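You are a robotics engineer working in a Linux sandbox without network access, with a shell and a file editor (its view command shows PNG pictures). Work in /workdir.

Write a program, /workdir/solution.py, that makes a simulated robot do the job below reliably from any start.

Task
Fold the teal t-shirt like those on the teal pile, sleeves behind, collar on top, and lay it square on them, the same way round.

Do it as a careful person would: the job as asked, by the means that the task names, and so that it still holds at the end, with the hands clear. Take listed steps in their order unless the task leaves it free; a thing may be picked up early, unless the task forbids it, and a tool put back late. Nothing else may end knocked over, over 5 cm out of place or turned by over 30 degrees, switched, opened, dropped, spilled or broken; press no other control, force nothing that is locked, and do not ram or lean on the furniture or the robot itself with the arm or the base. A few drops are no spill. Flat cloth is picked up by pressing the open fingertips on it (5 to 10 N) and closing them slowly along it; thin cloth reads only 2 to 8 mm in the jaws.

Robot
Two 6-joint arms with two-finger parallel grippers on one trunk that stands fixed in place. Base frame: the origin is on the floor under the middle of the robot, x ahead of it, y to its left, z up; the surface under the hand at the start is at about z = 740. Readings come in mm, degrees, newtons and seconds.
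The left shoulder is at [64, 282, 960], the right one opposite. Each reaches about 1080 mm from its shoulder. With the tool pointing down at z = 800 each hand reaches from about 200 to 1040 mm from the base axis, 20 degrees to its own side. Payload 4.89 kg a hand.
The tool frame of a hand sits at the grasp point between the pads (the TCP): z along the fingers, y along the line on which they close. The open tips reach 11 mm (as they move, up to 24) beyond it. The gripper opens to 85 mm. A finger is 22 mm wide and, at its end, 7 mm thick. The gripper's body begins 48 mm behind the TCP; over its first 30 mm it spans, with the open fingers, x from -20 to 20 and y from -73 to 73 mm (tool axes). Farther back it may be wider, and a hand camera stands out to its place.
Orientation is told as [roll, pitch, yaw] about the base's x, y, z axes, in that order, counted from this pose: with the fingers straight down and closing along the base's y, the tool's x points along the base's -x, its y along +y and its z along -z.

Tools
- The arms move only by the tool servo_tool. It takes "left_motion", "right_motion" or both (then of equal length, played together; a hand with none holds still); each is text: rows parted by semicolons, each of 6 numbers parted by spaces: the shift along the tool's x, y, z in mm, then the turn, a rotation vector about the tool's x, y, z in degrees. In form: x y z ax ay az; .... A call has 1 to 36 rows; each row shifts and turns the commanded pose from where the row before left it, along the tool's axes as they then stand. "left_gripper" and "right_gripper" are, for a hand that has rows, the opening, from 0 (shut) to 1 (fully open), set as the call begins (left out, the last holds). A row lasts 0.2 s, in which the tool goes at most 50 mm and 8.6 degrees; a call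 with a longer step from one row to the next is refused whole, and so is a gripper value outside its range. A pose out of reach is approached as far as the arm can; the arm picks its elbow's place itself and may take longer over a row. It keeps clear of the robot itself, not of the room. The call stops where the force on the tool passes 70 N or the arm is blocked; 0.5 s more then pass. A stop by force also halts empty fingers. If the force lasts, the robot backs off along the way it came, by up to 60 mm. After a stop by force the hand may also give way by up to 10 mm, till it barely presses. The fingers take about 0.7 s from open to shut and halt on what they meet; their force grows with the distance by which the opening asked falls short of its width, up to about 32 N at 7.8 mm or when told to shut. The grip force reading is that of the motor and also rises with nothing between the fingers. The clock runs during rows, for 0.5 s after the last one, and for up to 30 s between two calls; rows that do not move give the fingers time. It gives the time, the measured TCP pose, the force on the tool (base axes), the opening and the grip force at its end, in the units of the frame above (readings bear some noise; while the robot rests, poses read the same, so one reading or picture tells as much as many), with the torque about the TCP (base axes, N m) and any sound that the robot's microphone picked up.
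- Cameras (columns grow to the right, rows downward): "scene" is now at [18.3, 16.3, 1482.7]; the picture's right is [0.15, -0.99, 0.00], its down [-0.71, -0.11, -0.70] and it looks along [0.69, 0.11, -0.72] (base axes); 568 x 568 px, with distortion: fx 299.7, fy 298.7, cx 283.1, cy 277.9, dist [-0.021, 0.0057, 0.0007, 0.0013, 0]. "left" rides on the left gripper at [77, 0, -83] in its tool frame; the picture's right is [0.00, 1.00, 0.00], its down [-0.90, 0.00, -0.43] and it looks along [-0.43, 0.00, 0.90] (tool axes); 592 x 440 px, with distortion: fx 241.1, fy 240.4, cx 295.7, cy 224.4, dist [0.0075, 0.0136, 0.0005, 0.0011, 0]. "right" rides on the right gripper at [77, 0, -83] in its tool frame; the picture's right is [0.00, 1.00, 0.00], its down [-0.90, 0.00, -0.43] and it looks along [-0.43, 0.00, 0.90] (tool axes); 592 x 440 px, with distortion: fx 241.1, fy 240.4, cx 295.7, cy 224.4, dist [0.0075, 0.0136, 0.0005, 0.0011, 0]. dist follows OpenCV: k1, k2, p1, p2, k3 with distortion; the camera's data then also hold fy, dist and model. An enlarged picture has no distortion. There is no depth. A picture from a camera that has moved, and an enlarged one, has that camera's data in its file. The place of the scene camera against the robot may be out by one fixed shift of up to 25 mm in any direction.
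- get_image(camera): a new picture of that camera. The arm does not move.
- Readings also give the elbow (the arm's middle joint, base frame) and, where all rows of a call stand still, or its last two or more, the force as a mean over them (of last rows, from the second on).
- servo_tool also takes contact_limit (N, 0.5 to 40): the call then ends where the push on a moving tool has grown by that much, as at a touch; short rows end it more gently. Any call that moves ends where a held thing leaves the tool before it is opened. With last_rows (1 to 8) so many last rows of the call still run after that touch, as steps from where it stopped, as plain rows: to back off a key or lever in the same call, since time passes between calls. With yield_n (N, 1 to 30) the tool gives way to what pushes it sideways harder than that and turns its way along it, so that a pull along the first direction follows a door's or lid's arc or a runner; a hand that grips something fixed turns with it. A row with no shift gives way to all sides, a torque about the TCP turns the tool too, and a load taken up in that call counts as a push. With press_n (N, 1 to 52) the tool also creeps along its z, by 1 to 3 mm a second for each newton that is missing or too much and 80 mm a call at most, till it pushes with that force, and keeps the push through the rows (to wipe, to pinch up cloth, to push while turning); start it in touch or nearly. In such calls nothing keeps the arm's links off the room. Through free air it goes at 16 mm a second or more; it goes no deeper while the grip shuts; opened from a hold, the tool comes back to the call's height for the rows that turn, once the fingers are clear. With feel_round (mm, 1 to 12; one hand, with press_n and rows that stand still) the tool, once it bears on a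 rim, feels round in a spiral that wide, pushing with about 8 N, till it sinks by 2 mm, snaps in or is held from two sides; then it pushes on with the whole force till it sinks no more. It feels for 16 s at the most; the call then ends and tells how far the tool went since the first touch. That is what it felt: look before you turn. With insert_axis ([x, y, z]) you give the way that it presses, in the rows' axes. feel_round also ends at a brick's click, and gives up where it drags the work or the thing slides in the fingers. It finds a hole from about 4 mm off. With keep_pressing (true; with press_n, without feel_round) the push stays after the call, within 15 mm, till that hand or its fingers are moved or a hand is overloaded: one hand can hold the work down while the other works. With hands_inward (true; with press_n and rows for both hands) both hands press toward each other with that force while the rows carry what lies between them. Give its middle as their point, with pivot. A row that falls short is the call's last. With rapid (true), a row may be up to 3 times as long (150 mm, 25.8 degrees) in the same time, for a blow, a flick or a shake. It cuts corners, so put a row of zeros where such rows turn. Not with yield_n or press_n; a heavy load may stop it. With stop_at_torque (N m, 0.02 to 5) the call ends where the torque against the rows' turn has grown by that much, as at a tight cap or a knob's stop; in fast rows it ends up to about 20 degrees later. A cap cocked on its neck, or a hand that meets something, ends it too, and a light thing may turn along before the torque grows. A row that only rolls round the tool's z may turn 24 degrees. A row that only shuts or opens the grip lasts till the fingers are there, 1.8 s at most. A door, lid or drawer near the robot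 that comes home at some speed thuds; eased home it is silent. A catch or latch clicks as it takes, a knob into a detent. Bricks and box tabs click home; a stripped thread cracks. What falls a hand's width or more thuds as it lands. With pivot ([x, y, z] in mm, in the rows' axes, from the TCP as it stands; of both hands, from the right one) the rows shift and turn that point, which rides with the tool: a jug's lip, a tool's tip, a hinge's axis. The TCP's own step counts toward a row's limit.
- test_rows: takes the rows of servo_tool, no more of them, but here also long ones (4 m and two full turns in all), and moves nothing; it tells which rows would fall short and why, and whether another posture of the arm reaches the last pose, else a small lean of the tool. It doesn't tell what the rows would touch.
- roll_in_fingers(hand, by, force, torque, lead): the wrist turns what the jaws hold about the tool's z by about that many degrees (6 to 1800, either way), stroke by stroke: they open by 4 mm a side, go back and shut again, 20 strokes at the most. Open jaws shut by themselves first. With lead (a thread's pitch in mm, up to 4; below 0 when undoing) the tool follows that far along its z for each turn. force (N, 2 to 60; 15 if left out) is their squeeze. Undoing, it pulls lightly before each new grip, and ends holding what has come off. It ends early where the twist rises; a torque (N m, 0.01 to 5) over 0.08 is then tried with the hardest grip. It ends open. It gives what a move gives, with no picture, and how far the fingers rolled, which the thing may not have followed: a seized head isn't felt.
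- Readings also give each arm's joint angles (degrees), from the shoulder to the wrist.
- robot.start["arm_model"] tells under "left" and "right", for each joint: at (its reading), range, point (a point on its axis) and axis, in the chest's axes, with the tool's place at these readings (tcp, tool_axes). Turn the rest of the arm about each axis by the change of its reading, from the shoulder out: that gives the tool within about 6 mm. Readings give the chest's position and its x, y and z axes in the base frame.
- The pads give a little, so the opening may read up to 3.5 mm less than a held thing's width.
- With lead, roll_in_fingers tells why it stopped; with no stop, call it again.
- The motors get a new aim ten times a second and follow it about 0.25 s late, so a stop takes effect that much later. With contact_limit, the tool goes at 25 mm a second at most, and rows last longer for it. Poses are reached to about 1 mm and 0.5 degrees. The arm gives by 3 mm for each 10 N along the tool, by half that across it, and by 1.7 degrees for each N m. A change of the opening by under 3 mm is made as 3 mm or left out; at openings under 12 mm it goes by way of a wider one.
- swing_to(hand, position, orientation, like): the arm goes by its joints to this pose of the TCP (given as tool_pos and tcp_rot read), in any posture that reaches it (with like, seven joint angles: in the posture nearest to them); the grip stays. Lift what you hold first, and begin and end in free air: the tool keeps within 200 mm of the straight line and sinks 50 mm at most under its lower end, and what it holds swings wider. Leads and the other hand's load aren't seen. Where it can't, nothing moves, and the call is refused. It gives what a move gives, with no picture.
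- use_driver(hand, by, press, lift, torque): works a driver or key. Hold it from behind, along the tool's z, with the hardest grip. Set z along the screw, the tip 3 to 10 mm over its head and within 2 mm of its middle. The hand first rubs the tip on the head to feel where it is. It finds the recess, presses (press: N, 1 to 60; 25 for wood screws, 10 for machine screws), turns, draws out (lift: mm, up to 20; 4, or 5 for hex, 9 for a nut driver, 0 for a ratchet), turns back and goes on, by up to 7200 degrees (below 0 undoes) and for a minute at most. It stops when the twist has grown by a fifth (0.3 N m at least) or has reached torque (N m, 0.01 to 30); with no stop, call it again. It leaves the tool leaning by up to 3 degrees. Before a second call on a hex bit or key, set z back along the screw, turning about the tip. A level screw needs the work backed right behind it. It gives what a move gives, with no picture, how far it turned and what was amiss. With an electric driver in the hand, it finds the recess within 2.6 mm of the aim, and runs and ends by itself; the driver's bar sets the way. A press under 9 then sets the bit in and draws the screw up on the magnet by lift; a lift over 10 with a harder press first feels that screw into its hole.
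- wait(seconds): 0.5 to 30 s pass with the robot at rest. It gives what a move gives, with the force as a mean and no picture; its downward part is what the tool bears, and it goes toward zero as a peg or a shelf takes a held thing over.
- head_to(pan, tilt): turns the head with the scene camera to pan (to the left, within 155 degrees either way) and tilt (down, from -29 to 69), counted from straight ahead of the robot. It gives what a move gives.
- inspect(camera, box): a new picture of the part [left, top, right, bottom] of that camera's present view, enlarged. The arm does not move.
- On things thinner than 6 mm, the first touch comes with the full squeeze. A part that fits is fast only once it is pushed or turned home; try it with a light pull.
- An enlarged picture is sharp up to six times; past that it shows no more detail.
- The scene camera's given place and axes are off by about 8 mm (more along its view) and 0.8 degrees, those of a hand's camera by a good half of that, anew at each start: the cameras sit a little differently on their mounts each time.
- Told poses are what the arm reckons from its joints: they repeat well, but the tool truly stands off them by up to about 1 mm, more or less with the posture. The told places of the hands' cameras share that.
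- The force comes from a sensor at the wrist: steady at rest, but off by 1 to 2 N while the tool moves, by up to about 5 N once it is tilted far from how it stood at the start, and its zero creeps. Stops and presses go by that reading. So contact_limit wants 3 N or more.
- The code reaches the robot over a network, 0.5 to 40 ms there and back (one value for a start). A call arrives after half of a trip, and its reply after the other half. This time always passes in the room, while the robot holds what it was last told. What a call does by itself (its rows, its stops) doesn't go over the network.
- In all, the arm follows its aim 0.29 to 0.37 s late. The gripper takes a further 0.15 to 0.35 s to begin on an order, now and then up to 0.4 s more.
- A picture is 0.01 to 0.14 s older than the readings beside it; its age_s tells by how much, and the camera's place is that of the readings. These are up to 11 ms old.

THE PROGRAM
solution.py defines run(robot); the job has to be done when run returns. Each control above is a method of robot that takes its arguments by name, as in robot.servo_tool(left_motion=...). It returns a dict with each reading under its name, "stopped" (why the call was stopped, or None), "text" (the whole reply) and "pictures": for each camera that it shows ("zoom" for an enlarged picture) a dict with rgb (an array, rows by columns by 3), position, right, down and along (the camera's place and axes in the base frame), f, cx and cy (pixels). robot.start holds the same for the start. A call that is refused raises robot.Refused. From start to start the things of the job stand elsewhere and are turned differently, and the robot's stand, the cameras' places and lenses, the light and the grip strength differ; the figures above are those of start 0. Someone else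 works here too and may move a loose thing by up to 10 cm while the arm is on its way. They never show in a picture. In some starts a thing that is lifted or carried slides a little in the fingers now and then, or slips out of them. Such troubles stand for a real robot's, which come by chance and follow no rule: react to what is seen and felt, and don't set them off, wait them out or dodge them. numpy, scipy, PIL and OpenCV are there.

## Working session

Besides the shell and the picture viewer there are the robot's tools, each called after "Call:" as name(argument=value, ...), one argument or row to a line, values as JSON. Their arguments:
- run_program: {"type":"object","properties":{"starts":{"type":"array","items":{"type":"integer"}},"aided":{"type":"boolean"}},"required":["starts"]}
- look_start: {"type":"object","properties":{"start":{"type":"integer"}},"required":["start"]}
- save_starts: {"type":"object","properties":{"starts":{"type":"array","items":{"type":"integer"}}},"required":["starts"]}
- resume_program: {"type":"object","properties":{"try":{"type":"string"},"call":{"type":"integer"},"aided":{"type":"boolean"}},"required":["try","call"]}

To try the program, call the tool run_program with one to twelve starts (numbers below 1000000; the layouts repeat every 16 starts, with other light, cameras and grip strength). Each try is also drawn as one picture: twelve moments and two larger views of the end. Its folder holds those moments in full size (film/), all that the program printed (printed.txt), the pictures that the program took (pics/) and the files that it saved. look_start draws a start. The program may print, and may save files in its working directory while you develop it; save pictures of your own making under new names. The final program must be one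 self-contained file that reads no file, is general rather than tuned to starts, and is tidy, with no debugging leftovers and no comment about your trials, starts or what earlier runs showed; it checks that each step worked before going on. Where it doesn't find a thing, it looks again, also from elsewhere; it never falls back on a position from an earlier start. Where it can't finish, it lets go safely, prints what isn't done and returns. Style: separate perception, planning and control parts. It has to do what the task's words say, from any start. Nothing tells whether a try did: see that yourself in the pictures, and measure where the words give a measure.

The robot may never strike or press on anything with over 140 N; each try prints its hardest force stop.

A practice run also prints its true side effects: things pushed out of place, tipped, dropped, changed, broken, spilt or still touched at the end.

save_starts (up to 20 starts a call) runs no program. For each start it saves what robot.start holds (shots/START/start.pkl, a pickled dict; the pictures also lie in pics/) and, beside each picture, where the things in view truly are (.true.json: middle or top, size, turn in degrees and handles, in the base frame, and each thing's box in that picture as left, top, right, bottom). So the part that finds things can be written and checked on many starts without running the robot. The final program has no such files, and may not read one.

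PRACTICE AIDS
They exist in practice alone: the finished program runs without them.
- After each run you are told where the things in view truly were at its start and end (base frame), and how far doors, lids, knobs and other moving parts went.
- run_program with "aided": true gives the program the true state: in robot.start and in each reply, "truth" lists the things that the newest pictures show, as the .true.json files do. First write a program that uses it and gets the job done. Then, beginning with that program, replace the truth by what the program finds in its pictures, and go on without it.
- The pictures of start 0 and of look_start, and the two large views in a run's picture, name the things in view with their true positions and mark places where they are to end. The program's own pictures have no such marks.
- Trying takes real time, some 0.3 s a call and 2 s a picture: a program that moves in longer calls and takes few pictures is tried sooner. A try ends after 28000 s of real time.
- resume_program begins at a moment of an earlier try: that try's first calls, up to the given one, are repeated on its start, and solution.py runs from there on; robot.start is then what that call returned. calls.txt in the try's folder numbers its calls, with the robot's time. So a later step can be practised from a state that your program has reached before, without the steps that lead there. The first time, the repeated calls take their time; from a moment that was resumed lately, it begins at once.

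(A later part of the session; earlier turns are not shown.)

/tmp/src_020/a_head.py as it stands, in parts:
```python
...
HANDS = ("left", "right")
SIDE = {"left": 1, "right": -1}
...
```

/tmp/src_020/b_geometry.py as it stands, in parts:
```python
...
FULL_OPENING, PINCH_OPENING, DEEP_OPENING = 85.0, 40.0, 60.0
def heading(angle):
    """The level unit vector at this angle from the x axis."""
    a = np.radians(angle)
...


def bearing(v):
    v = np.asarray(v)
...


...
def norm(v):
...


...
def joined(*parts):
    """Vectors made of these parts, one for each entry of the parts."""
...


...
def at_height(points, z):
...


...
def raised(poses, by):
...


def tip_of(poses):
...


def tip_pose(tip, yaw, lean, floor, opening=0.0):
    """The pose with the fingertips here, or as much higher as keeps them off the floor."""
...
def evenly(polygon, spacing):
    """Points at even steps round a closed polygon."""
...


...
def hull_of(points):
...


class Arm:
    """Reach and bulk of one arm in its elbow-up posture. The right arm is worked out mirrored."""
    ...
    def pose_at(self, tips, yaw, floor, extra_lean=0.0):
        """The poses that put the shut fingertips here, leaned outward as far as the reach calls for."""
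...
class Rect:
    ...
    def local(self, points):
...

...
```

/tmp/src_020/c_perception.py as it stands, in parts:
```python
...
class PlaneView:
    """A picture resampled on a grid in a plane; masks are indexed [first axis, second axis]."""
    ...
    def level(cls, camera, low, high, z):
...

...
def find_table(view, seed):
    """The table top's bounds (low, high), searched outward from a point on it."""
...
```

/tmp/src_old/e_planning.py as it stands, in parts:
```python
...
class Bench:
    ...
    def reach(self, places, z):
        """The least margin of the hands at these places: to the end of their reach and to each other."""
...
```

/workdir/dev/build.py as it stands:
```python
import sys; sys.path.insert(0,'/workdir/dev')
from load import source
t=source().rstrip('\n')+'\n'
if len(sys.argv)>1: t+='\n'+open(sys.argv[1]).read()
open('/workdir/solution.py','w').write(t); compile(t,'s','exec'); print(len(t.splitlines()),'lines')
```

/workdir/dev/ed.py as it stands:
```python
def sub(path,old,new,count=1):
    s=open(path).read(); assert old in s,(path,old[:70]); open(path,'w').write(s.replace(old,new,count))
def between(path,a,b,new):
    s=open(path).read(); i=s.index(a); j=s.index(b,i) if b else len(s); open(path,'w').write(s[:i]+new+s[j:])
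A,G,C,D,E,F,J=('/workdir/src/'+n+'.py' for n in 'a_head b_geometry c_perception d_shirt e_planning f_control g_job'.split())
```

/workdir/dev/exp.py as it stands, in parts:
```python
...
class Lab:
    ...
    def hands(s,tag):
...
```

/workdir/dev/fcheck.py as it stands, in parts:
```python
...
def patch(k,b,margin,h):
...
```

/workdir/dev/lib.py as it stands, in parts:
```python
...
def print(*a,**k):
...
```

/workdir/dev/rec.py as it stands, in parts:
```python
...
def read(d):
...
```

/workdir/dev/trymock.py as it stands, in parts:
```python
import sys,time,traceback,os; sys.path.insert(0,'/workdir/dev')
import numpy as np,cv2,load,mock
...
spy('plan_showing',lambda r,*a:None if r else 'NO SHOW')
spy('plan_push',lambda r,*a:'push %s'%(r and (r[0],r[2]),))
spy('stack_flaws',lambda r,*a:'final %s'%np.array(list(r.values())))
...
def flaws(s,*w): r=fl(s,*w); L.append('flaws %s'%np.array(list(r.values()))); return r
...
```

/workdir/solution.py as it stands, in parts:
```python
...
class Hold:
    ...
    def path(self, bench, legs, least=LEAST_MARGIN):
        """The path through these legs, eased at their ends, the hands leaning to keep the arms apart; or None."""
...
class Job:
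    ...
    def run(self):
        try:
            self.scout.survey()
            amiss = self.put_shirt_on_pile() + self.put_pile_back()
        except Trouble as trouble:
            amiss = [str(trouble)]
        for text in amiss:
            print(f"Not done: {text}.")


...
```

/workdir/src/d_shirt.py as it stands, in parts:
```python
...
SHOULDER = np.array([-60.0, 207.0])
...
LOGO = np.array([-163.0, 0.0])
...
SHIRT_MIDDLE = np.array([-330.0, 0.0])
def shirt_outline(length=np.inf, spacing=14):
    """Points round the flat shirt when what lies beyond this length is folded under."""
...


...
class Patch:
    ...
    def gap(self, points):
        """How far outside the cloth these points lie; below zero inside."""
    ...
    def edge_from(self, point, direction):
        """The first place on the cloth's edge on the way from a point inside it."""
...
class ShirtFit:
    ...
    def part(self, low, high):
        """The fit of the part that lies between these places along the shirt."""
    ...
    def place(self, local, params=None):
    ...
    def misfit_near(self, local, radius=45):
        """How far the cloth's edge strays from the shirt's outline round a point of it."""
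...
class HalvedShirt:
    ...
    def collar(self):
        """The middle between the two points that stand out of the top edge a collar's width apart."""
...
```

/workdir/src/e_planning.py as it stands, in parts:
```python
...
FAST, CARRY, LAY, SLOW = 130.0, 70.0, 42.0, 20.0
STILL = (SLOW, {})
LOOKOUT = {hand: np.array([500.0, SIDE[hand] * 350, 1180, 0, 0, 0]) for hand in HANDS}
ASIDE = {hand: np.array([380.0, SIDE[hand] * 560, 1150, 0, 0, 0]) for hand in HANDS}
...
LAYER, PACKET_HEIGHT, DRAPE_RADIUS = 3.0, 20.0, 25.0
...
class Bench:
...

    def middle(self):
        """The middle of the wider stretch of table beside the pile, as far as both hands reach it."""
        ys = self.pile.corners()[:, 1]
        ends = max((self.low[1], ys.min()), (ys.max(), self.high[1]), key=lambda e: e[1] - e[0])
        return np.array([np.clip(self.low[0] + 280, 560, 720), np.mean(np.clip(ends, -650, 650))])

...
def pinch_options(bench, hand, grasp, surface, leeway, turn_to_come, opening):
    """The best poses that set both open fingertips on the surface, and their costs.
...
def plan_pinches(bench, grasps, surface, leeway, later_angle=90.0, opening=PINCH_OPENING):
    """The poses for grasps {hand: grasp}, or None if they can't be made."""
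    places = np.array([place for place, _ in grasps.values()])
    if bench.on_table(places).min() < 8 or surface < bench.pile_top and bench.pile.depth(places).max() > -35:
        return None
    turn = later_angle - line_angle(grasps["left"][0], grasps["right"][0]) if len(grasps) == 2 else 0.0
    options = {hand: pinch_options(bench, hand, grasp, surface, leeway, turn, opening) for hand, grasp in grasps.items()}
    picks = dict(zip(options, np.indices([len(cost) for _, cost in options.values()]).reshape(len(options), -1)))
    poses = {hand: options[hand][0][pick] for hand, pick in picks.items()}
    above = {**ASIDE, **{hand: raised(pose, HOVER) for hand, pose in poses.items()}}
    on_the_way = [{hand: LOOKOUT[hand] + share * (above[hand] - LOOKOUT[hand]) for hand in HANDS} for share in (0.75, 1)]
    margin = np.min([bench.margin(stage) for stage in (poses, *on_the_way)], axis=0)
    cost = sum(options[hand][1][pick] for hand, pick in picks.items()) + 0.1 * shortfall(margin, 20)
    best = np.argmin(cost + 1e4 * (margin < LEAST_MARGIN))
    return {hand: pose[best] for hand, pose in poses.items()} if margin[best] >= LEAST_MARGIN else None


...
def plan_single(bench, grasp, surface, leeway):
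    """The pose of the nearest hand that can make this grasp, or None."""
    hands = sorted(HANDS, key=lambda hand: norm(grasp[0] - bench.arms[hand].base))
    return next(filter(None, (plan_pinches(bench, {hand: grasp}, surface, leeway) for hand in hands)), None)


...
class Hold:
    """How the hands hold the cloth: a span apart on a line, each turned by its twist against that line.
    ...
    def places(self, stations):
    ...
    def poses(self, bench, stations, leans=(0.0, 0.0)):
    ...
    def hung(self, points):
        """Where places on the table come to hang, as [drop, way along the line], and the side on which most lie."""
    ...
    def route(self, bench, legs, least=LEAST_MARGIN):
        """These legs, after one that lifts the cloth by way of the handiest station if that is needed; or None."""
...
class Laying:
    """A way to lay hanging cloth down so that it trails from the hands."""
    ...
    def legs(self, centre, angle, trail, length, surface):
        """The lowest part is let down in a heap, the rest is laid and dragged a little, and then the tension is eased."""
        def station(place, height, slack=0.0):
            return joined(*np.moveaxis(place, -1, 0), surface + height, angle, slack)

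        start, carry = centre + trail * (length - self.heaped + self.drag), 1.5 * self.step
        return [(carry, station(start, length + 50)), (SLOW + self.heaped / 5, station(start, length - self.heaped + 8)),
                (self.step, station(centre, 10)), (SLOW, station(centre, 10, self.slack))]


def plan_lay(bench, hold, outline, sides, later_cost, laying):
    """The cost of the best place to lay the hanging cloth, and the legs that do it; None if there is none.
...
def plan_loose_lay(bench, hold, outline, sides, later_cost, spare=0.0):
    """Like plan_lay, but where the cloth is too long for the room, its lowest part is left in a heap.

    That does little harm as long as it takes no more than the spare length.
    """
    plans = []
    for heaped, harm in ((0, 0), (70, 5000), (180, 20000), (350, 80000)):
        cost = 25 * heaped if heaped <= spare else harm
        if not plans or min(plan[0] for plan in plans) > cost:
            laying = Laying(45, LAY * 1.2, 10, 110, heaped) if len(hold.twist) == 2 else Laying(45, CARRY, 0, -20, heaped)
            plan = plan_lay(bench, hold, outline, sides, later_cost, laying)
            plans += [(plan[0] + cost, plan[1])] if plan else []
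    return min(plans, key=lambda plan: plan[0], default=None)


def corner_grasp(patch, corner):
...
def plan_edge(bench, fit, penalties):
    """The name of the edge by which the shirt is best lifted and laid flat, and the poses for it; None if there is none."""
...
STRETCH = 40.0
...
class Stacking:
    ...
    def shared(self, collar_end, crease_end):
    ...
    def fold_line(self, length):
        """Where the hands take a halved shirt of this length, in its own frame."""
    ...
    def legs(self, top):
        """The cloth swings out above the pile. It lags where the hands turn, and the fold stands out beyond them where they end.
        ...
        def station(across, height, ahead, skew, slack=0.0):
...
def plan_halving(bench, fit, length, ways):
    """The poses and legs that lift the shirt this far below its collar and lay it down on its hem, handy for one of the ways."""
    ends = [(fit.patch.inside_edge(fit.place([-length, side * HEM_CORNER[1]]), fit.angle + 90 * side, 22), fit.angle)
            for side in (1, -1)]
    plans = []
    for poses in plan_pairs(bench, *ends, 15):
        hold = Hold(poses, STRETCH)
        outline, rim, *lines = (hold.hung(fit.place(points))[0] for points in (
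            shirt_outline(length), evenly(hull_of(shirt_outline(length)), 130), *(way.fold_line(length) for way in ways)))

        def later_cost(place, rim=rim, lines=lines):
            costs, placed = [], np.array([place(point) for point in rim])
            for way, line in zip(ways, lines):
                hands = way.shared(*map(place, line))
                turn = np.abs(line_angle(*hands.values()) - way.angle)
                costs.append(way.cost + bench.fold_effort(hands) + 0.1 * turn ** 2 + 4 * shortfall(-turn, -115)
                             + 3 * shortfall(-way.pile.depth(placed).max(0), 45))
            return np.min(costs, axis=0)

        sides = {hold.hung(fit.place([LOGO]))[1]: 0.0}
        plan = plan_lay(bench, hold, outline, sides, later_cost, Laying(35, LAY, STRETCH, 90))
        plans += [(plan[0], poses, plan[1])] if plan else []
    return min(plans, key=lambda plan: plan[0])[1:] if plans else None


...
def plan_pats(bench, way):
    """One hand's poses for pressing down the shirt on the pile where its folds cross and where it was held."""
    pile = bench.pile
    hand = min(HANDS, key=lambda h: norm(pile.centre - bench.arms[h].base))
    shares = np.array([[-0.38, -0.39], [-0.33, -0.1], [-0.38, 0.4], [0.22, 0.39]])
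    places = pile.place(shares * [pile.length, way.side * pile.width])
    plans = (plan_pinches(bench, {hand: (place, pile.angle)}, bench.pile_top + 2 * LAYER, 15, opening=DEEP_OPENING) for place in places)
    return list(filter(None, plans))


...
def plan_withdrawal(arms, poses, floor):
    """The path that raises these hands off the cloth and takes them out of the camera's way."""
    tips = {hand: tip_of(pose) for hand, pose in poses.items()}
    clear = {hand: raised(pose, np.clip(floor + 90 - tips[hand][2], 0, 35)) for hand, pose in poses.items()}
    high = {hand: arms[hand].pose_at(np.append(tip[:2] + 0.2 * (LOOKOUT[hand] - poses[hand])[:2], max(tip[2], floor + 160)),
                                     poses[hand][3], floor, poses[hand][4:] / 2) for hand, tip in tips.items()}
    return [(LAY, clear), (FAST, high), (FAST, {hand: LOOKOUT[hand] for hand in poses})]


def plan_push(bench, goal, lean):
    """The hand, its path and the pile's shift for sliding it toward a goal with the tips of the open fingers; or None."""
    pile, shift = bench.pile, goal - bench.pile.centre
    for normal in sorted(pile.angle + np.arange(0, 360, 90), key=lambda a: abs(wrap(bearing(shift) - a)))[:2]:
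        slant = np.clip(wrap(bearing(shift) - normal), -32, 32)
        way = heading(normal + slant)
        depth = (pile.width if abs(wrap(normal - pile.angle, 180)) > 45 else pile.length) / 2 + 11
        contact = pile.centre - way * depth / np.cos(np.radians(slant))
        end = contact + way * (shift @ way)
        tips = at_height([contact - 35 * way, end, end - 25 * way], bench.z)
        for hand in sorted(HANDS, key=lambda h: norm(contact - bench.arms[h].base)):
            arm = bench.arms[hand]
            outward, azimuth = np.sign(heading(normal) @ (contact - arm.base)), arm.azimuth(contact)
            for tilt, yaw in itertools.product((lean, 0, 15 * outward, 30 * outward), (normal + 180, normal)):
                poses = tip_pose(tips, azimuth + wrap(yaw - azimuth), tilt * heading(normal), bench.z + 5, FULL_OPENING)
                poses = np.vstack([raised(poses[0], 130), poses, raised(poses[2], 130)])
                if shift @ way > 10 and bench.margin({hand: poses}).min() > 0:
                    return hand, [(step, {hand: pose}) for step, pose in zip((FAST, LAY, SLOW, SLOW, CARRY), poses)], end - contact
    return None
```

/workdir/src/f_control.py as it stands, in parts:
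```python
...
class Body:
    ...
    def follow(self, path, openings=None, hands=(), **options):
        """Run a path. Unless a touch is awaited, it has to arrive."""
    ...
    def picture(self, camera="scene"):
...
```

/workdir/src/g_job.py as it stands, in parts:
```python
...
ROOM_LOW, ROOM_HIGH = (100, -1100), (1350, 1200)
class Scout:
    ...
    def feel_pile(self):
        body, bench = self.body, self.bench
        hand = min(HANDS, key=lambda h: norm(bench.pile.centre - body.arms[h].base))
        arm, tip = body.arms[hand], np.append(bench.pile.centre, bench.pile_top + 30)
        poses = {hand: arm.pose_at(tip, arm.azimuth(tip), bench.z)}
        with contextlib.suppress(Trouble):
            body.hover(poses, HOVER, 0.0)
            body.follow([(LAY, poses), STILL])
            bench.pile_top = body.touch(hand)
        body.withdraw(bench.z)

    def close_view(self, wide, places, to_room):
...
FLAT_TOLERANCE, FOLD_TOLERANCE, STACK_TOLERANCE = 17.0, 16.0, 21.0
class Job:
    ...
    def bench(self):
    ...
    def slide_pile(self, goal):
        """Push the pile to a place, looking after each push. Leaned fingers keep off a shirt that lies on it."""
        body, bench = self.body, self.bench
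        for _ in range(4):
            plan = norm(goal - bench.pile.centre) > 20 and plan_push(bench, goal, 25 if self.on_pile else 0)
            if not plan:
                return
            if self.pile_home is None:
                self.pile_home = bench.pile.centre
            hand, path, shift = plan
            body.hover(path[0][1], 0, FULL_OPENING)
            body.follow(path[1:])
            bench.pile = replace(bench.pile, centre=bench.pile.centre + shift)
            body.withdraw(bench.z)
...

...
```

```bash
cd /workdir; cat > /tmp/e.py <<'EOF'
import sys; sys.path.insert(0,'/workdir/dev')
from ed import *
sub(J,'''            except Trouble as trouble:
                print(f"Trying again: {trouble}.")
''','''            except (Trouble, ValueError, self.body.robot.Refused) as trouble:
                print(f"Trying again: {trouble}.")
''')
EOF
python3 /tmp/e.py; python3 dev/build.py; cat > dev/unused.py <<'EOF'
import ast,re,collections
s=open('/workdir/solution.py').read(); t=ast.parse(s); names=[]
for n in ast.walk(t):
    if isinstance(n,(ast.FunctionDef,ast.ClassDef)): names.append(n.name)
    if isinstance(n,ast.Name) and isinstance(n.ctx,ast.Store): names.append(n.id)
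    if isinstance(n,ast.Attribute) and isinstance(n.ctx,ast.Store): names.append(n.attr)
    if isinstance(n,ast.alias): names.append(n.asname or n.name)
c=collections.Counter(re.findall(r'\w+',s)); print('once:',sorted({n for n in names if c[n]<2}))
for f in ast.walk(t):
    if isinstance(f,ast.FunctionDef):
        used={n.id for n in ast.walk(f) if isinstance(n,ast.Name) and isinstance(n.ctx,ast.Load)}
        st={n.id for n in ast.walk(f) if isinstance(n,ast.Name) and isinstance(n.ctx,ast.Store)}|{a.arg for a in f.args.args}
        u=st-used-{'_','self','cls'}
        if u: print(f.name,u)
print('longest',sorted(map(len,s.splitlines()))[-5:], 'over120',sum(len(l)>120 for l in s.splitlines()))
EOF
python3 dev/unused.py; export OMP_NUM_THREADS=1; (timeout 550 python3 dev/trymock.py 0 0 9 5 2>&1 | grep -v '^Not done' | cut -c1-420 > /tmp/m1.txt) & (timeout 550 python3 dev/trymock.py heap 1 10 13 2>&1 | grep -v '^Not done' | cut -c1-420 > /tmp/m2.txt); wait; cat /tmp/m1.txt /tmp/m2.txt
```

```text
1949 lines
once: []
slide_pile {'hand'}
longest [132, 134, 136, 137, 140] over120 54
0 280 ['shoulder and shoulder', 'across', 'push', 'stack'] clock 153 real 41 x -208..195 y -142..162 neck [182.  16.] pile moved 1 [] 0 
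     u30 [-6. -1.]; u30 [-6. -1.]; edge shoulder and shoulder; lay [915.  40.  90.]; u30 [-6.  0.]; u30 [-6.  0.]; u10 [-2.  0.]; halve [499. 232.  40.]; flaws [ 5.  0. -2.  2.  3.]; stack True -1 right [-56.  83.]; push ('right', array([-56.,  83.])); flaws [ 3.  0. -2.  1.  3.]; stack True -1 right [0. 0.]; final [30. 20. 21. 33. 24.]; push ('right', array([ 55., -81.]))
9 195 ['shoulder and shoulder', 'shoulder and shoulder', 'hem and shoulder', 'hem and hem', 'across', 'stack'] clock 219 real 68 x -216..190 y -138..157 neck [182.  39.] pile moved 1 ['t=139 margin -10 [[717, 502, 867, -10, 0, 0], [359, 484, 864, -70, 6, 34]]'] 1 
     push ('left', array([   0., -145.])); u30 [-6. -1.]; u30 [-6. -1.]; edge shoulder and shoulder; lay [799. 170.  80.] (1.7s); u30 [-4. -0.]; u30 [-6.  1.]; u20 [-1. -0.]; edge shoulder and shoulder; lay [863. 202. 100.]; u91 [-3. -9.]; u92 [-3. -9.]; u97 [-0. -9.]; edge hem and shoulder (1.5s); lay [351. 234.  90.]; u65 [-1. -9.]; u64 [-2. -9.]; edge hem and hem (2.6s); lay [543. 554. -10.]; u11 [-2. -1.]; u14 [-
5 490 ['shoulder and shoulder', 'across', 'push', 'stack'] clock 125 real 30 x -298..181 y -152..311 neck [ 45. 217.] pile moved 2 [] 0 
     u30 [-6. -1.]; u30 [-6. -1.]; edge shoulder and shoulder; lay [1063.    8.   90.]; u30 [-6. -1.]; uinf [-6.  0.]; u8 [-1.  0.]; halve [775. 424. -10.]; flaws [ 8.  3. -2.  1.  4.]; stack True 1 right [-145.  240.]; push ('right', array([-145.,  240.])); flaws [ 6.  3. -2.  3.  3.]; stack True 1 right [0. 0.]; final [  1. -14.  23.   9.  22.]; push ('right', array([ 145., -239.]))
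1 245 ['one corner', 'ends', 'shoulder and shoulder', 'across', 'stack'] clock 177 real 42 x -152..188 y -145..124 neck [188.  11.] pile moved 0 [] 0 
     lay [433. 488.  90.]; lay [337. 168.  80.]; u133 [-6. -8.]; uinf [-5. -8.]; edge shoulder and shoulder; lay [ 817. -152.   40.]; u16 [ 1. -1.]; u9 [ 0. -0.]; u19 [ 1. -1.]; halve [401. 232.  80.]; flaws [34.  3.  1. 20. 26.]; stack True -1 right [0. 0.]; final [ -1. -15.  21.  10.  36.]
Trying again: the fingers caught no cloth.
Trying again: the fingers caught no cloth.
10 200 ['one corner', 'trouble', 'one corner', 'trouble', 'one corner', 'ends', 'apex', 'apex', 'across', 'stack'] clock 238 real 58 x -174..202 y -140..153 neck [194.  -4.] pile moved 0 [] 0 
     push ('left', array([  -0., -193.])); TROUBLE ['one corner'] the fingers caught no cloth; TROUBLE ['one corner'] the fingers caught no cloth; lay [293.  10.  90.]; lay [805. 234. 100.]; lay [837. 330.  90.]; uinf [-6. -2.]; uinf [ 1. -1.]; edge None; lay [869. 202.  90.]; u30 [-6. -0.]; u11 [0. 0.]; halve [453. 234. 100.]; flaws [22.  3.  0. 11. 21.]; stack True 1 left [0. 0.]; final [ 7. -4. 21. 13. 18.]; push 
13 450 ['one corner', 'ends', 'apex', 'hem and hem', 'hem and hem', 'across', 'push', 'stack'] clock 235 real 72 x -205..195 y -144..152 neck [194.  -9.] pile moved 2 [] 0 
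     lay [541. 392.  90.]; lay [893.   8.  80.]; lay [989.   8.  90.]; u36 [-6. -9.]; u31 [-3. -9.]; edge hem and hem; lay [1085.    8.   90.]; u30 [-6. -0.]; u19 [-4. -0.]; edge hem and hem; lay [1085.    8.   90.]; u30 [-6. -1.]; u5 [ 1. -0.]; halve [797. 200. 140.]; flaws [ 6.  0. -0.  0.  4.]; stack True 1 right [-53. 214.]; push ('right', array([-53., 214.])); flaws [ 2.  1. -1.  1.  4.]; stack True 1 right [0. 
```

```bash
cd /workdir; for f in src/*.py; do awk -v f=$(basename $f | cut -c1) 'length>120{print f":"NR": "$0}' $f; done
```

```text
b:169:         return tip_pose(tips, np.clip(yaw, azimuth - 155, azimuth + 155), lean[..., None] * heading(azimuth) + extra_lean, floor)
d:70:     """The outline of the flat shirt, folded across at this length, laid over a patch. It may stretch and shear a little.
d:79:         self.body = np.array([[x, y] for x in np.linspace(self.points[:, 0].min() + 37, -96, 9) for y in np.linspace(-180, 180, 5)])
d:122:             gap = self.patch.distance[tuple(np.moveaxis(np.clip(cells, 0, np.subtract(self.patch.mask.shape, 1)), -1, 0))]
d:166:         return [side for side in (1, -1) if self.patch.gap(self.place(joined([-120, -160, -200], side * 268))).min() < 0]
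d:175:     """The shirt folded across, measured in a frame that stands square to its crease and starts between its collar's points."""
d:202:         ends = self.frame.local([self.patch.edge_from(start, heading(self.frame.angle + way)) for way in (90, -90)])[:, 1]
e:59:             clear[..., 5:] = np.minimum(clear[..., 5:], norm(balls[..., 5:, :2]) - np.where(balls[..., 5:, 2] > 1200, 75, 150))
e:62:         apart = np.sqrt(sum((a[..., None] - b[..., None, :]) ** 2 for a, b in zip(*bulk))) - (Arm.RADII[:, None] + Arm.RADII)
e:152:     options = {hand: pinch_options(bench, hand, grasp, surface, leeway, turn, opening) for hand, grasp in grasps.items()}
e:156:     on_the_way = [{hand: LOOKOUT[hand] + share * (above[hand] - LOOKOUT[hand]) for hand in HANDS} for share in (0.75, 1)]
e:167:     plans = (plan_pinches(bench, dict(zip(HANDS, pair)), bench.z + LAYER, leeway) for pair in ((first, second), (second, first)))
e:238:             return np.concatenate([i + np.linspace(0, 1, int(count) + 2)[1:] for i, count in enumerate(extents / spacings)])
e:278:         """The lowest part is let down in a heap, the rest is laid and dragged a little, and then the tension is eased."""
e:283:         return [(carry, station(start, length + 50)), (SLOW + self.heaped / 5, station(start, length - self.heaped + 8)),
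e:295:         np.arange(bench.low[0] + 25, bench.high[0] - 40, 32), np.arange(max(bench.low[1], -600), min(bench.high[1], 800), 32),
e:308:         return lambda point: centre[picks] + min(point[0], length - laying.heaped) * trail[picks] + point[1] * along[picks]
e:314:     cost += 0.003 * norm(rim.mean(0) - bench.middle()) ** 2 + np.where(side[picks] > 0, sides.get(1, 0), sides.get(-1, 0))
e:345:             laying = Laying(45, LAY * 1.2, 10, 110, heaped) if len(hold.twist) == 2 else Laying(45, CARRY, 0, -20, heaped)
e:391:     """Where the shirt's corners and shoulders can be taken, as {(name, side): (how far they stray from the fit, place)}."""
e:396:             ends[name, side] = max(fit.misfit_near(point, 40), norm(corner - fit.place(point)) / 2.5), corner_grasp(fit.patch, corner)[0]
e:412:                 yield cost + 8 * sum(np.square(misfits)), name, [(place, bearing(places[0] - places[1]) + 90) for place in places]
e:431:     return fit.place([[x, side * SHOULDER[1]] for x in (SHIRT_MIDDLE[0], SHOULDER[0] - 20) for side in (1, -1)] + [LOGO])
e:435:     """The name of the edge by which the shirt is best lifted and laid flat, and the poses for it; None if there is none."""
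e:493:     """A way to lay the halved shirt on the pile at this place: by the fold line on this side, this hand at the collar."""
e:512:         """The cloth swings out above the pile. It lags where the hands turn, and the fold stands out beyond them where they end.
e:514:         The far fold takes up more cloth at the crease and sags that way, so it is put down skewed and nearer the collar.
e:541:         ends = way.shared(*(np.array([*place, 0, pile.angle, 0, 0]) for place in pile.place(way.fold_line(pile.length + 40))))
e:559:     """The poses and legs that lift the shirt this far below its collar and lay it down on its hem, handy for one of the ways."""
e:566:             shirt_outline(length), evenly(hull_of(shirt_outline(length)), 130), *(way.fold_line(length) for way in ways)))
e:585:     grasps = way.shared(*((place, halved.frame.angle + 90) for place in halved.frame.place(way.fold_line(halved.length))))
e:590:     legs = all(abs(way.angle + twist) < 90 for twist in hold.twist.values()) and hold.route(bench, way.legs(bench.pile_top), 0.0)
e:600:     plans = (plan_pinches(bench, {hand: (place, pile.angle)}, bench.pile_top + 2 * LAYER, 15, opening=DEEP_OPENING) for place in places)
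e:611:         grasps = [(collar - inset * heading(pile.angle), pile.angle + turn) for inset, turn in ((26, 90), (18, 0))] + grasps
e:617:     for height, hand in itertools.product((540, 480, 420), sorted(HANDS, key=lambda h: norm(place - bench.arms[h].base))):
e:631:     high = {hand: arms[hand].pose_at(np.append(tip[:2] + 0.2 * (LOOKOUT[hand] - poses[hand])[:2], max(tip[2], floor + 160)),
e:637:     """The hand, its path and the pile's shift for sliding it toward a goal with the tips of the open fingers; or None."""
e:653:                     return hand, [(step, {hand: pose}) for step, pose in zip((FAST, LAY, SLOW, SLOW, CARRY), poses)], end - contact
f:100:                 self.readings = self.robot.swing_to(hand=hand, position=LOOKOUT[hand][:3].tolist(), orientation=[0, 0, 0])
f:128:         """From above these poses, press the open fingertips on the cloth and shut them. Tells the hands that caught nothing."""
f:139:         self.follow([(SLOW, {hand: pose + SIDE[hand] * room * step for hand, pose in poses.items()})], contact_limit=tension)
g:26:         bench.low, bench.high = find_table(PlaneView.level(body.picture(), ROOM_LOW, ROOM_HIGH, bench.z), bench.middle())
g:79:         views = (self.close_view(wide, place + 290 * heading(np.arange(0, 360, 30)), lambda g: at_height(g, top)) for place in places)
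g:81:         return max((pair for pair in found if pair and pair[1] > least_fit), key=lambda pair: pair[1], default=[None])[0]
g:124:         """The cloth within this margin of the pile and this high over its top, seen straight down from a hand; or None."""
g:171:         return len(list(itertools.takewhile(lambda move: move in moves, (move for move in self.moves[::-1] if move != "trouble"))))
g:182:             body.follow([(SLOW, {hand: raised(pose, 45) for hand, pose in poses.items()}), STILL], dict.fromkeys(poses, opening))
g:251:                 plan = fit.share > 0.42 and is_open and plan_edge(bench, fit, {m: 6000 * recent.count(m) ** 2 for m in recent})
g:283:         """Lay the halved shirt on the pile, or first bring the pile within reach. Tells whether either could be planned."""
g:313:             fits = [fit, fit.part(-np.inf, -290)] + [fit.part(-440, np.inf)] * (self.moves[-1:] == ["shoulder and shoulder"])
g:318:         if not fit.face_up or fit.share < 0.55 or max(halved.flaws(self.packet_length, bench.pile.width).values()) > FOLD_TOLERANCE + slack:
g:348:                 body.follow(plan_withdrawal(body.arms, {other: body.pose(other)}, bench.z) + [(FAST, {other: ASIDE[other]})])
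g:353:                     body.follow([(CARRY, {hand: body.arms[hand].pose_at(np.append(bench.middle(), bench.z + 60), 0, bench.z)})])
g:369:                     amiss = [f"the shirt on the pile is {flaw}" for flaw, size in flaws.items() if size > STACK_TOLERANCE]
```

```bash
cd /workdir; rm -rf /tmp/src_pre; cp -r src /tmp/src_pre; cat > /tmp/e.py <<'EOF'
import sys; sys.path.insert(0,'/workdir/dev')
from ed import *
def line(path,start,new,n=1):
    L=open(path).read().split('\n'); i=[k for k,l in enumerate(L) if l.strip().startswith(start)]; assert len(i)==1,(start,i); i=i[0]
    pad=L[i][:len(L[i])-len(L[i].lstrip())]; L[i:i+n]=[pad+x if x else '' for x in new.split('\n')]; open(path,'w').write('\n'.join(L))
line(G,'return tip_pose(tips, np.clip(yaw','yaw = np.clip(yaw, azimuth - 155, azimuth + 155)\nreturn tip_pose(tips, yaw, lean[..., None] * heading(azimuth) + extra_lean, floor)')
line(D,'"""The outline of the flat shirt, folded','"""The outline of the flat shirt, folded across at this length, laid over a patch.\n\nIt may stretch and shear a little. Of its sides, 1 is the left one, seen toward the collar.',3)
line(D,'self.body = np.array','self.body = np.array(list(itertools.product(np.linspace(self.points[:, 0].min() + 37, -96, 9),\n                                            np.linspace(-180, 180, 5))))')
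line(D,'gap = self.patch.distance[','cells = np.clip(cells, 0, np.subtract(self.patch.mask.shape, 1))\ngap = self.patch.distance[cells[..., 0], cells[..., 1]]')
line(D,'return [side for side in (1, -1) if self.patch.gap','return [side for side in (1, -1)\n        if self.patch.gap(self.place(joined([-120, -160, -200], side * 268))).min() < 0]')
line(D,'"""The shirt folded across, measured','"""The shirt folded across. Its frame stands square to its crease and starts between its collar\'s points."""')
line(D,'ends = self.frame.local([self.patch.edge_from','sideways = heading(self.frame.angle + np.array([90, -90]))\nends = self.frame.local([self.patch.edge_from(start, way) for way in sideways])[:, 1]')
line(E,'clear[..., 5:] = np.minimum','trunk = np.where(balls[..., 5:, 2] > 1200, 75, 150)\nclear[..., 5:] = np.minimum(clear[..., 5:], norm(balls[..., 5:, :2]) - trunk)')
line(E,'apart = np.sqrt(sum(','apart = np.sqrt(sum((a[..., None] - b[..., None, :]) ** 2 for a, b in zip(*bulk)))\napart -= Arm.RADII[:, None] + Arm.RADII')
line(E,'options = {hand: pinch_options','options = {hand: pinch_options(bench, hand, grasps[hand], surface, leeway, turn, opening) for hand in grasps}')
line(E,'on_the_way = [','on_the_way = {hand: LOOKOUT[hand] + 0.75 * (above[hand] - LOOKOUT[hand]) for hand in HANDS}')
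sub(E,'for stage in (poses, *on_the_way)]','for stage in (poses, on_the_way, above)]')
line(E,'plans = (plan_pinches(bench, dict(zip(HANDS, pair))','pairs = (first, second), (second, first)\nreturn filter(None, (plan_pinches(bench, dict(zip(HANDS, pair)), bench.z + LAYER, leeway) for pair in pairs))',2)
line(E,'return np.concatenate([i + np.linspace','counts = (extents / spacings).astype(int)\nreturn np.concatenate([i + np.linspace(0, 1, count + 2)[1:] for i, count in enumerate(counts)])')
line(E,'"""The lowest part is let down in a heap','"""The lowest part is let down in a heap, the rest is laid and dragged a little, and the tension is eased."""')
line(E,'start, carry = centre + trail','laid = length - self.heaped\nstart = centre + trail * (laid + self.drag)\nreturn [(1.5 * self.step, station(start, length + 50)), (SLOW + self.heaped / 5, station(start, laid + 8)),',2)
line(E,'np.arange(bench.low[0] + 25, bench.high[0] - 40, 32), ','np.arange(bench.low[0] + 25, bench.high[0] - 40, 32),\nnp.arange(max(bench.low[1], -600), min(bench.high[1], 800), 32),')
line(E,'return lambda point: centre[picks]','laid = length - laying.heaped\nreturn lambda point: centre[picks] + min(point[0], laid) * trail[picks] + point[1] * along[picks]')
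line(E,'cost += 0.003 * norm(rim','cost += 0.003 * norm(rim.mean(0) - bench.middle()) ** 2\ncost += np.where(side[picks] > 0, sides.get(1, 0), sides.get(-1, 0))')
line(E,'laying = Laying(45, LAY * 1.2','plan = plan_lay(bench, hold, outline, sides, later_cost, replace(laying, heaped=heaped))',2)
sub(E,'''    plans = []
    for heaped, harm''','''    laying = Laying(45, LAY * 1.2, 10, 110) if len(hold.twist) == 2 else Laying(45, CARRY, 0, -20)
    plans = []
    for heaped, harm''')
line(E,'"""Where the shirt\'s corners and shoulders','"""Where the corners and shoulders can be taken, as {(name, side): (how far they stray from the fit, place)}."""')
line(E,'ends[name, side] = max(','stray = max(fit.misfit_near(point, 40), norm(corner - fit.place(point)) / 2.5)\nends[name, side] = stray, corner_grasp(fit.patch, corner)[0]')
line(E,'yield cost + 8 * sum','closing = bearing(places[0] - places[1]) + 90\nyield cost + 8 * sum(np.square(misfits)), name, [(place, closing) for place in places]')
line(E,'return fit.place([[x, side * SHOULDER[1]]','ends = [[x, side * SHOULDER[1]] for x in (SHIRT_MIDDLE[0], SHOULDER[0] - 20) for side in (1, -1)]\nreturn fit.place([*ends, LOGO])')
line(E,'"""The name of the edge by which','"""The name of the edge by which the shirt is best lifted and laid flat, and the poses for it; or None."""')
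line(E,'"""A way to lay the halved shirt on the pile at','"""A way to lay the halved shirt on the pile at a place: by the fold line on one side, one hand at the collar."""')
line(E,'"""The cloth swings out above the pile','"""The hands wait over the pile for the cloth to stop swinging, lay it out one way and come back.\n\nThe cloth lags where they turn, and the fold stands out beyond them where they end. The far fold\ntakes up more cloth at the crease and sags that way, so it is put down skewed and nearer the collar.',3)
line(E,'ends = way.shared(*(np.array([*place, 0','places = pile.place(way.fold_line(pile.length + 2 * STRETCH / 2))\nhold = Hold(way.shared(*(np.array([*place, 0, pile.angle, 0, 0]) for place in places)))\nabove, *_, turn, end, _ = (station for _, station in way.legs(bench.pile_top))',2)
sub(E,'pile.length + 2 * STRETCH / 2','pile.length + STRETCH')
line(E,'"""The poses and legs that lift the shirt this far','"""The poses and legs that lift the shirt this far below its collar and lay it down on its hem; or None.\n\nIt is laid where it is handiest for one of these ways of stacking it.\n"""')
line(E,'outline, rim, *lines = (hold','halved = shirt_outline(length)\noutline, rim, *lines = (hold.hung(fit.place(points))[0] for points in (\n    halved, evenly(hull_of(halved), 130), *(way.fold_line(length) for way in ways)))',2)
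line(E,'grasps = way.shared(*((place, halved','places = halved.frame.place(way.fold_line(halved.length))\ngrasps = way.shared(*((place, halved.frame.angle + 90) for place in places))')
line(E,'legs = all(abs(way.angle + twist)','if any(abs(way.angle + twist) >= 90 for twist in hold.twist.values()):\n    return None\nlegs = hold.route(bench, way.legs(bench.pile_top), 0.0)')
line(E,'plans = (plan_pinches(bench, {hand: (place, pile.angle)}','top = bench.pile_top + 2 * LAYER\nplans = (plan_pinches(bench, {hand: (place, pile.angle)}, top, 15, opening=DEEP_OPENING) for place in places)')
line(E,'grasps = [(collar - inset','grasps[:0] = [(collar - inset * heading(pile.angle), pile.angle + turn) for inset, turn in ((26, 90), (18, 0))]')
line(E,'for height, hand in itertools.product((540','for height, hand in itertools.product((540, 480, 420), bench.hands_near(place)):')
sub(E,'''    def middle(self):''','''    def hands_near(self, place):
        """Both hands, the one whose arm stands nearer to this place first."""
        return sorted(HANDS, key=lambda hand: norm(place - self.arms[hand].base))

    def middle(self):''')
sub(E,'''    hands = sorted(HANDS, key=lambda hand: norm(grasp[0] - bench.arms[hand].base))
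''','''    hands = bench.hands_near(grasp[0])
''')
sub(E,'hand = min(HANDS, key=lambda h: norm(pile.centre - bench.arms[h].base))','hand = bench.hands_near(pile.centre)[0]')
sub(E,'for hand in sorted(HANDS, key=lambda h: norm(contact - bench.arms[h].base)):','for hand in bench.hands_near(contact):')
sub(J,'hand = min(HANDS, key=lambda h: norm(bench.pile.centre - body.arms[h].base))','hand = bench.hands_near(bench.pile.centre)[0]')
between(E,'''    tips = {hand: tip_of(pose) for hand, pose in poses.items()}
    clear =''','''    return [(LAY, clear)''','''    clear, high = {}, {}
    for hand, pose in poses.items():
        tip = tip_of(pose)
        clear[hand] = raised(pose, np.clip(floor + 90 - tip[2], 0, 35))
        above = np.append(tip[:2] + 0.2 * (LOOKOUT[hand] - pose)[:2], max(tip[2], floor + 160))
        high[hand] = arms[hand].pose_at(above, pose[3], floor, pose[4:] / 2)
''')
line(E,'"""The hand, its path and the pile','"""One hand\'s path and the pile\'s shift for sliding it toward a goal with the open fingertips; or None."""')
line(E,'return hand, [(step, {hand: pose})','steps = FAST, LAY, SLOW, SLOW, CARRY\nreturn [(step, {hand: pose}) for step, pose in zip(steps, poses)], end - contact')
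sub(J,'hand, path, shift = plan','path, shift = plan')
line(F,'self.readings = self.robot.swing_to','position = LOOKOUT[hand][:3].tolist()\nself.readings = self.robot.swing_to(hand=hand, position=position, orientation=[0, 0, 0])')
line(F,'"""From above these poses, press the open fingertips on the cloth and shut','"""From above these poses, press the open fingertips on the cloth and shut them. Tells the empty hands."""')
line(F,'self.follow([(SLOW, {hand: pose + SIDE[hand] * room','apart = {hand: pose + SIDE[hand] * room * step for hand, pose in poses.items()}\nself.follow([(SLOW, apart)], contact_limit=tension)')
line(J,'bench.low, bench.high = find_table','view = PlaneView.level(body.picture(), ROOM_LOW, ROOM_HIGH, bench.z)\nbench.low, bench.high = find_table(view, bench.middle())')
line(J,'views = (self.close_view','ring = 290 * heading(np.arange(0, 360, 30))\nviews = (self.close_view(wide, place + ring, lambda grid: at_height(grid, top)) for place in places)')
line(J,'return max((pair for pair in found','good = [pair for pair in found if pair and pair[1] > least_fit]\nreturn max(good, key=lambda pair: pair[1])[0] if good else None')
line(J,'"""The cloth within this margin','"""The cloth within this margin of the pile, at this height over it, seen from a hand above; or None."""')
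line(J,'return len(list(itertools.takewhile','backward = (move for move in self.moves[::-1] if move != "trouble")\nreturn len(list(itertools.takewhile(lambda move: move in moves, backward)))')
line(J,'body.follow([(SLOW, {hand: raised(pose, 45)','above = {hand: raised(pose, 45) for hand, pose in poses.items()}\nbody.follow([(SLOW, above), STILL], dict.fromkeys(poses, opening))')
line(J,'plan = fit.share > 0.42 and is_open','if fit.share > 0.42 and is_open:\n    plan = plan_edge(bench, fit, {name: 6000 * recent.count(name) ** 2 for name in recent})')
line(J,'"""Lay the halved shirt on the pile, or first','"""Lay the halved shirt on the pile, or first bring the pile within reach. Tells whether either was done."""')
line(J,'fits = [fit, fit.part','fits = [fit, fit.part(-np.inf, -290)]\nif self.moves[-1:] == ["shoulder and shoulder"]:\n    fits.append(fit.part(-440, np.inf))')
line(J,'if not fit.face_up or fit.share < 0.55 or max','worst = max(halved.flaws(self.packet_length, bench.pile.width).values())\nif not fit.face_up or fit.share < 0.55 or worst > FOLD_TOLERANCE + slack:')
line(J,'body.follow(plan_withdrawal(body.arms, {other','path = plan_withdrawal(body.arms, {other: body.pose(other)}, bench.z)\nbody.follow([*path, (FAST, {other: ASIDE[other]})])')
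line(J,'body.follow([(CARRY, {hand: body.arms[hand].pose_at','low = body.arms[hand].pose_at(np.append(bench.middle(), bench.z + 60), 0, bench.z)\nbody.follow([(CARRY, {hand: low})])')
line(J,'amiss = [f"the shirt on the pile','amiss = [f"the shirt on the pile is {flaw}" for flaw in flaws if flaws[flaw] > STACK_TOLERANCE]')
sub('/workdir/dev/trymock.py',"(r[0],r[2]),","(list(r[0][0][1]),r[1]),")
EOF
python3 /tmp/e.py; python3 dev/build.py; python3 dev/unused.py; export OMP_NUM_THREADS=1; (timeout 550 python3 dev/trymock.py 0 0 9 5 2>&1 | grep -v '^Not done' | cut -c1-420 > /tmp/n1.txt) & (timeout 550 python3 dev/trymock.py heap 1 10 13 2>&1 | grep -v '^Not done' | cut -c1-420 > /tmp/n2.txt); wait; cat /tmp/n1.txt /tmp/n2.txt | grep -v '^  ' | cut -c1-230
```

```text
1994 lines
once: []
longest [120, 120, 120, 120, 120] over120 0
0 280 ['shoulder and shoulder', 'across', 'push', 'stack'] clock 153 real 42 x -208..195 y -142..162 neck [182.  16.] pile moved 1 [] 0 
9 195 ['shoulder and shoulder', 'shoulder and shoulder', 'hem and shoulder', 'hem and hem', 'across', 'stack'] clock 219 real 60 x -216..190 y -138..157 neck [182.  39.] pile moved 1 ['t=139 margin -10 [[717, 502, 867, -10, 0, 0],
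5 490 ['shoulder and shoulder', 'across', 'push', 'stack'] clock 125 real 28 x -298..181 y -152..311 neck [ 45. 217.] pile moved 2 [] 0 
1 245 ['one corner', 'ends', 'shoulder and shoulder', 'across', 'stack'] clock 177 real 39 x -152..188 y -145..124 neck [188.  11.] pile moved 0 [] 0 
Trying again: the fingers caught no cloth.
Trying again: the fingers caught no cloth.
10 200 ['one corner', 'trouble', 'one corner', 'trouble', 'one corner', 'ends', 'apex', 'apex', 'across', 'stack'] clock 238 real 49 x -174..202 y -140..153 neck [194.  -4.] pile moved 0 [] 0 
13 450 ['one corner', 'ends', 'apex', 'hem and hem', 'hem and hem', 'across', 'push', 'stack'] clock 235 real 61 x -205..195 y -144..152 neck [194.  -9.] pile moved 2 [] 0 
```

```bash
cd /workdir && ls && wc -l solution.py src/*.py && ls runs | tail -30
```

```text
dev
pics
runs
shots
solution.py
src
src_strip_backup
start0
  1994 solution.py
    25 src/a_head.py
   198 src/b_geometry.py
   270 src/c_perception.py
   242 src/d_shirt.py
   683 src/e_planning.py
   164 src/f_control.py
   412 src/g_job.py
  3988 total
018_start54
018_start55
018_start56
018_start57
018_start58
018_start59
019_start60
019_start61
019_start62
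019_start63
019_start64
019_start66
019_start67
019_start68
019_start69
019_start70
019_start73
019_start74
020_start71
020_start75
020_start76
020_start77
020_start78
020_start79
020_start81
020_start82
020_start85
020_start88
020_start89
020_start90
```

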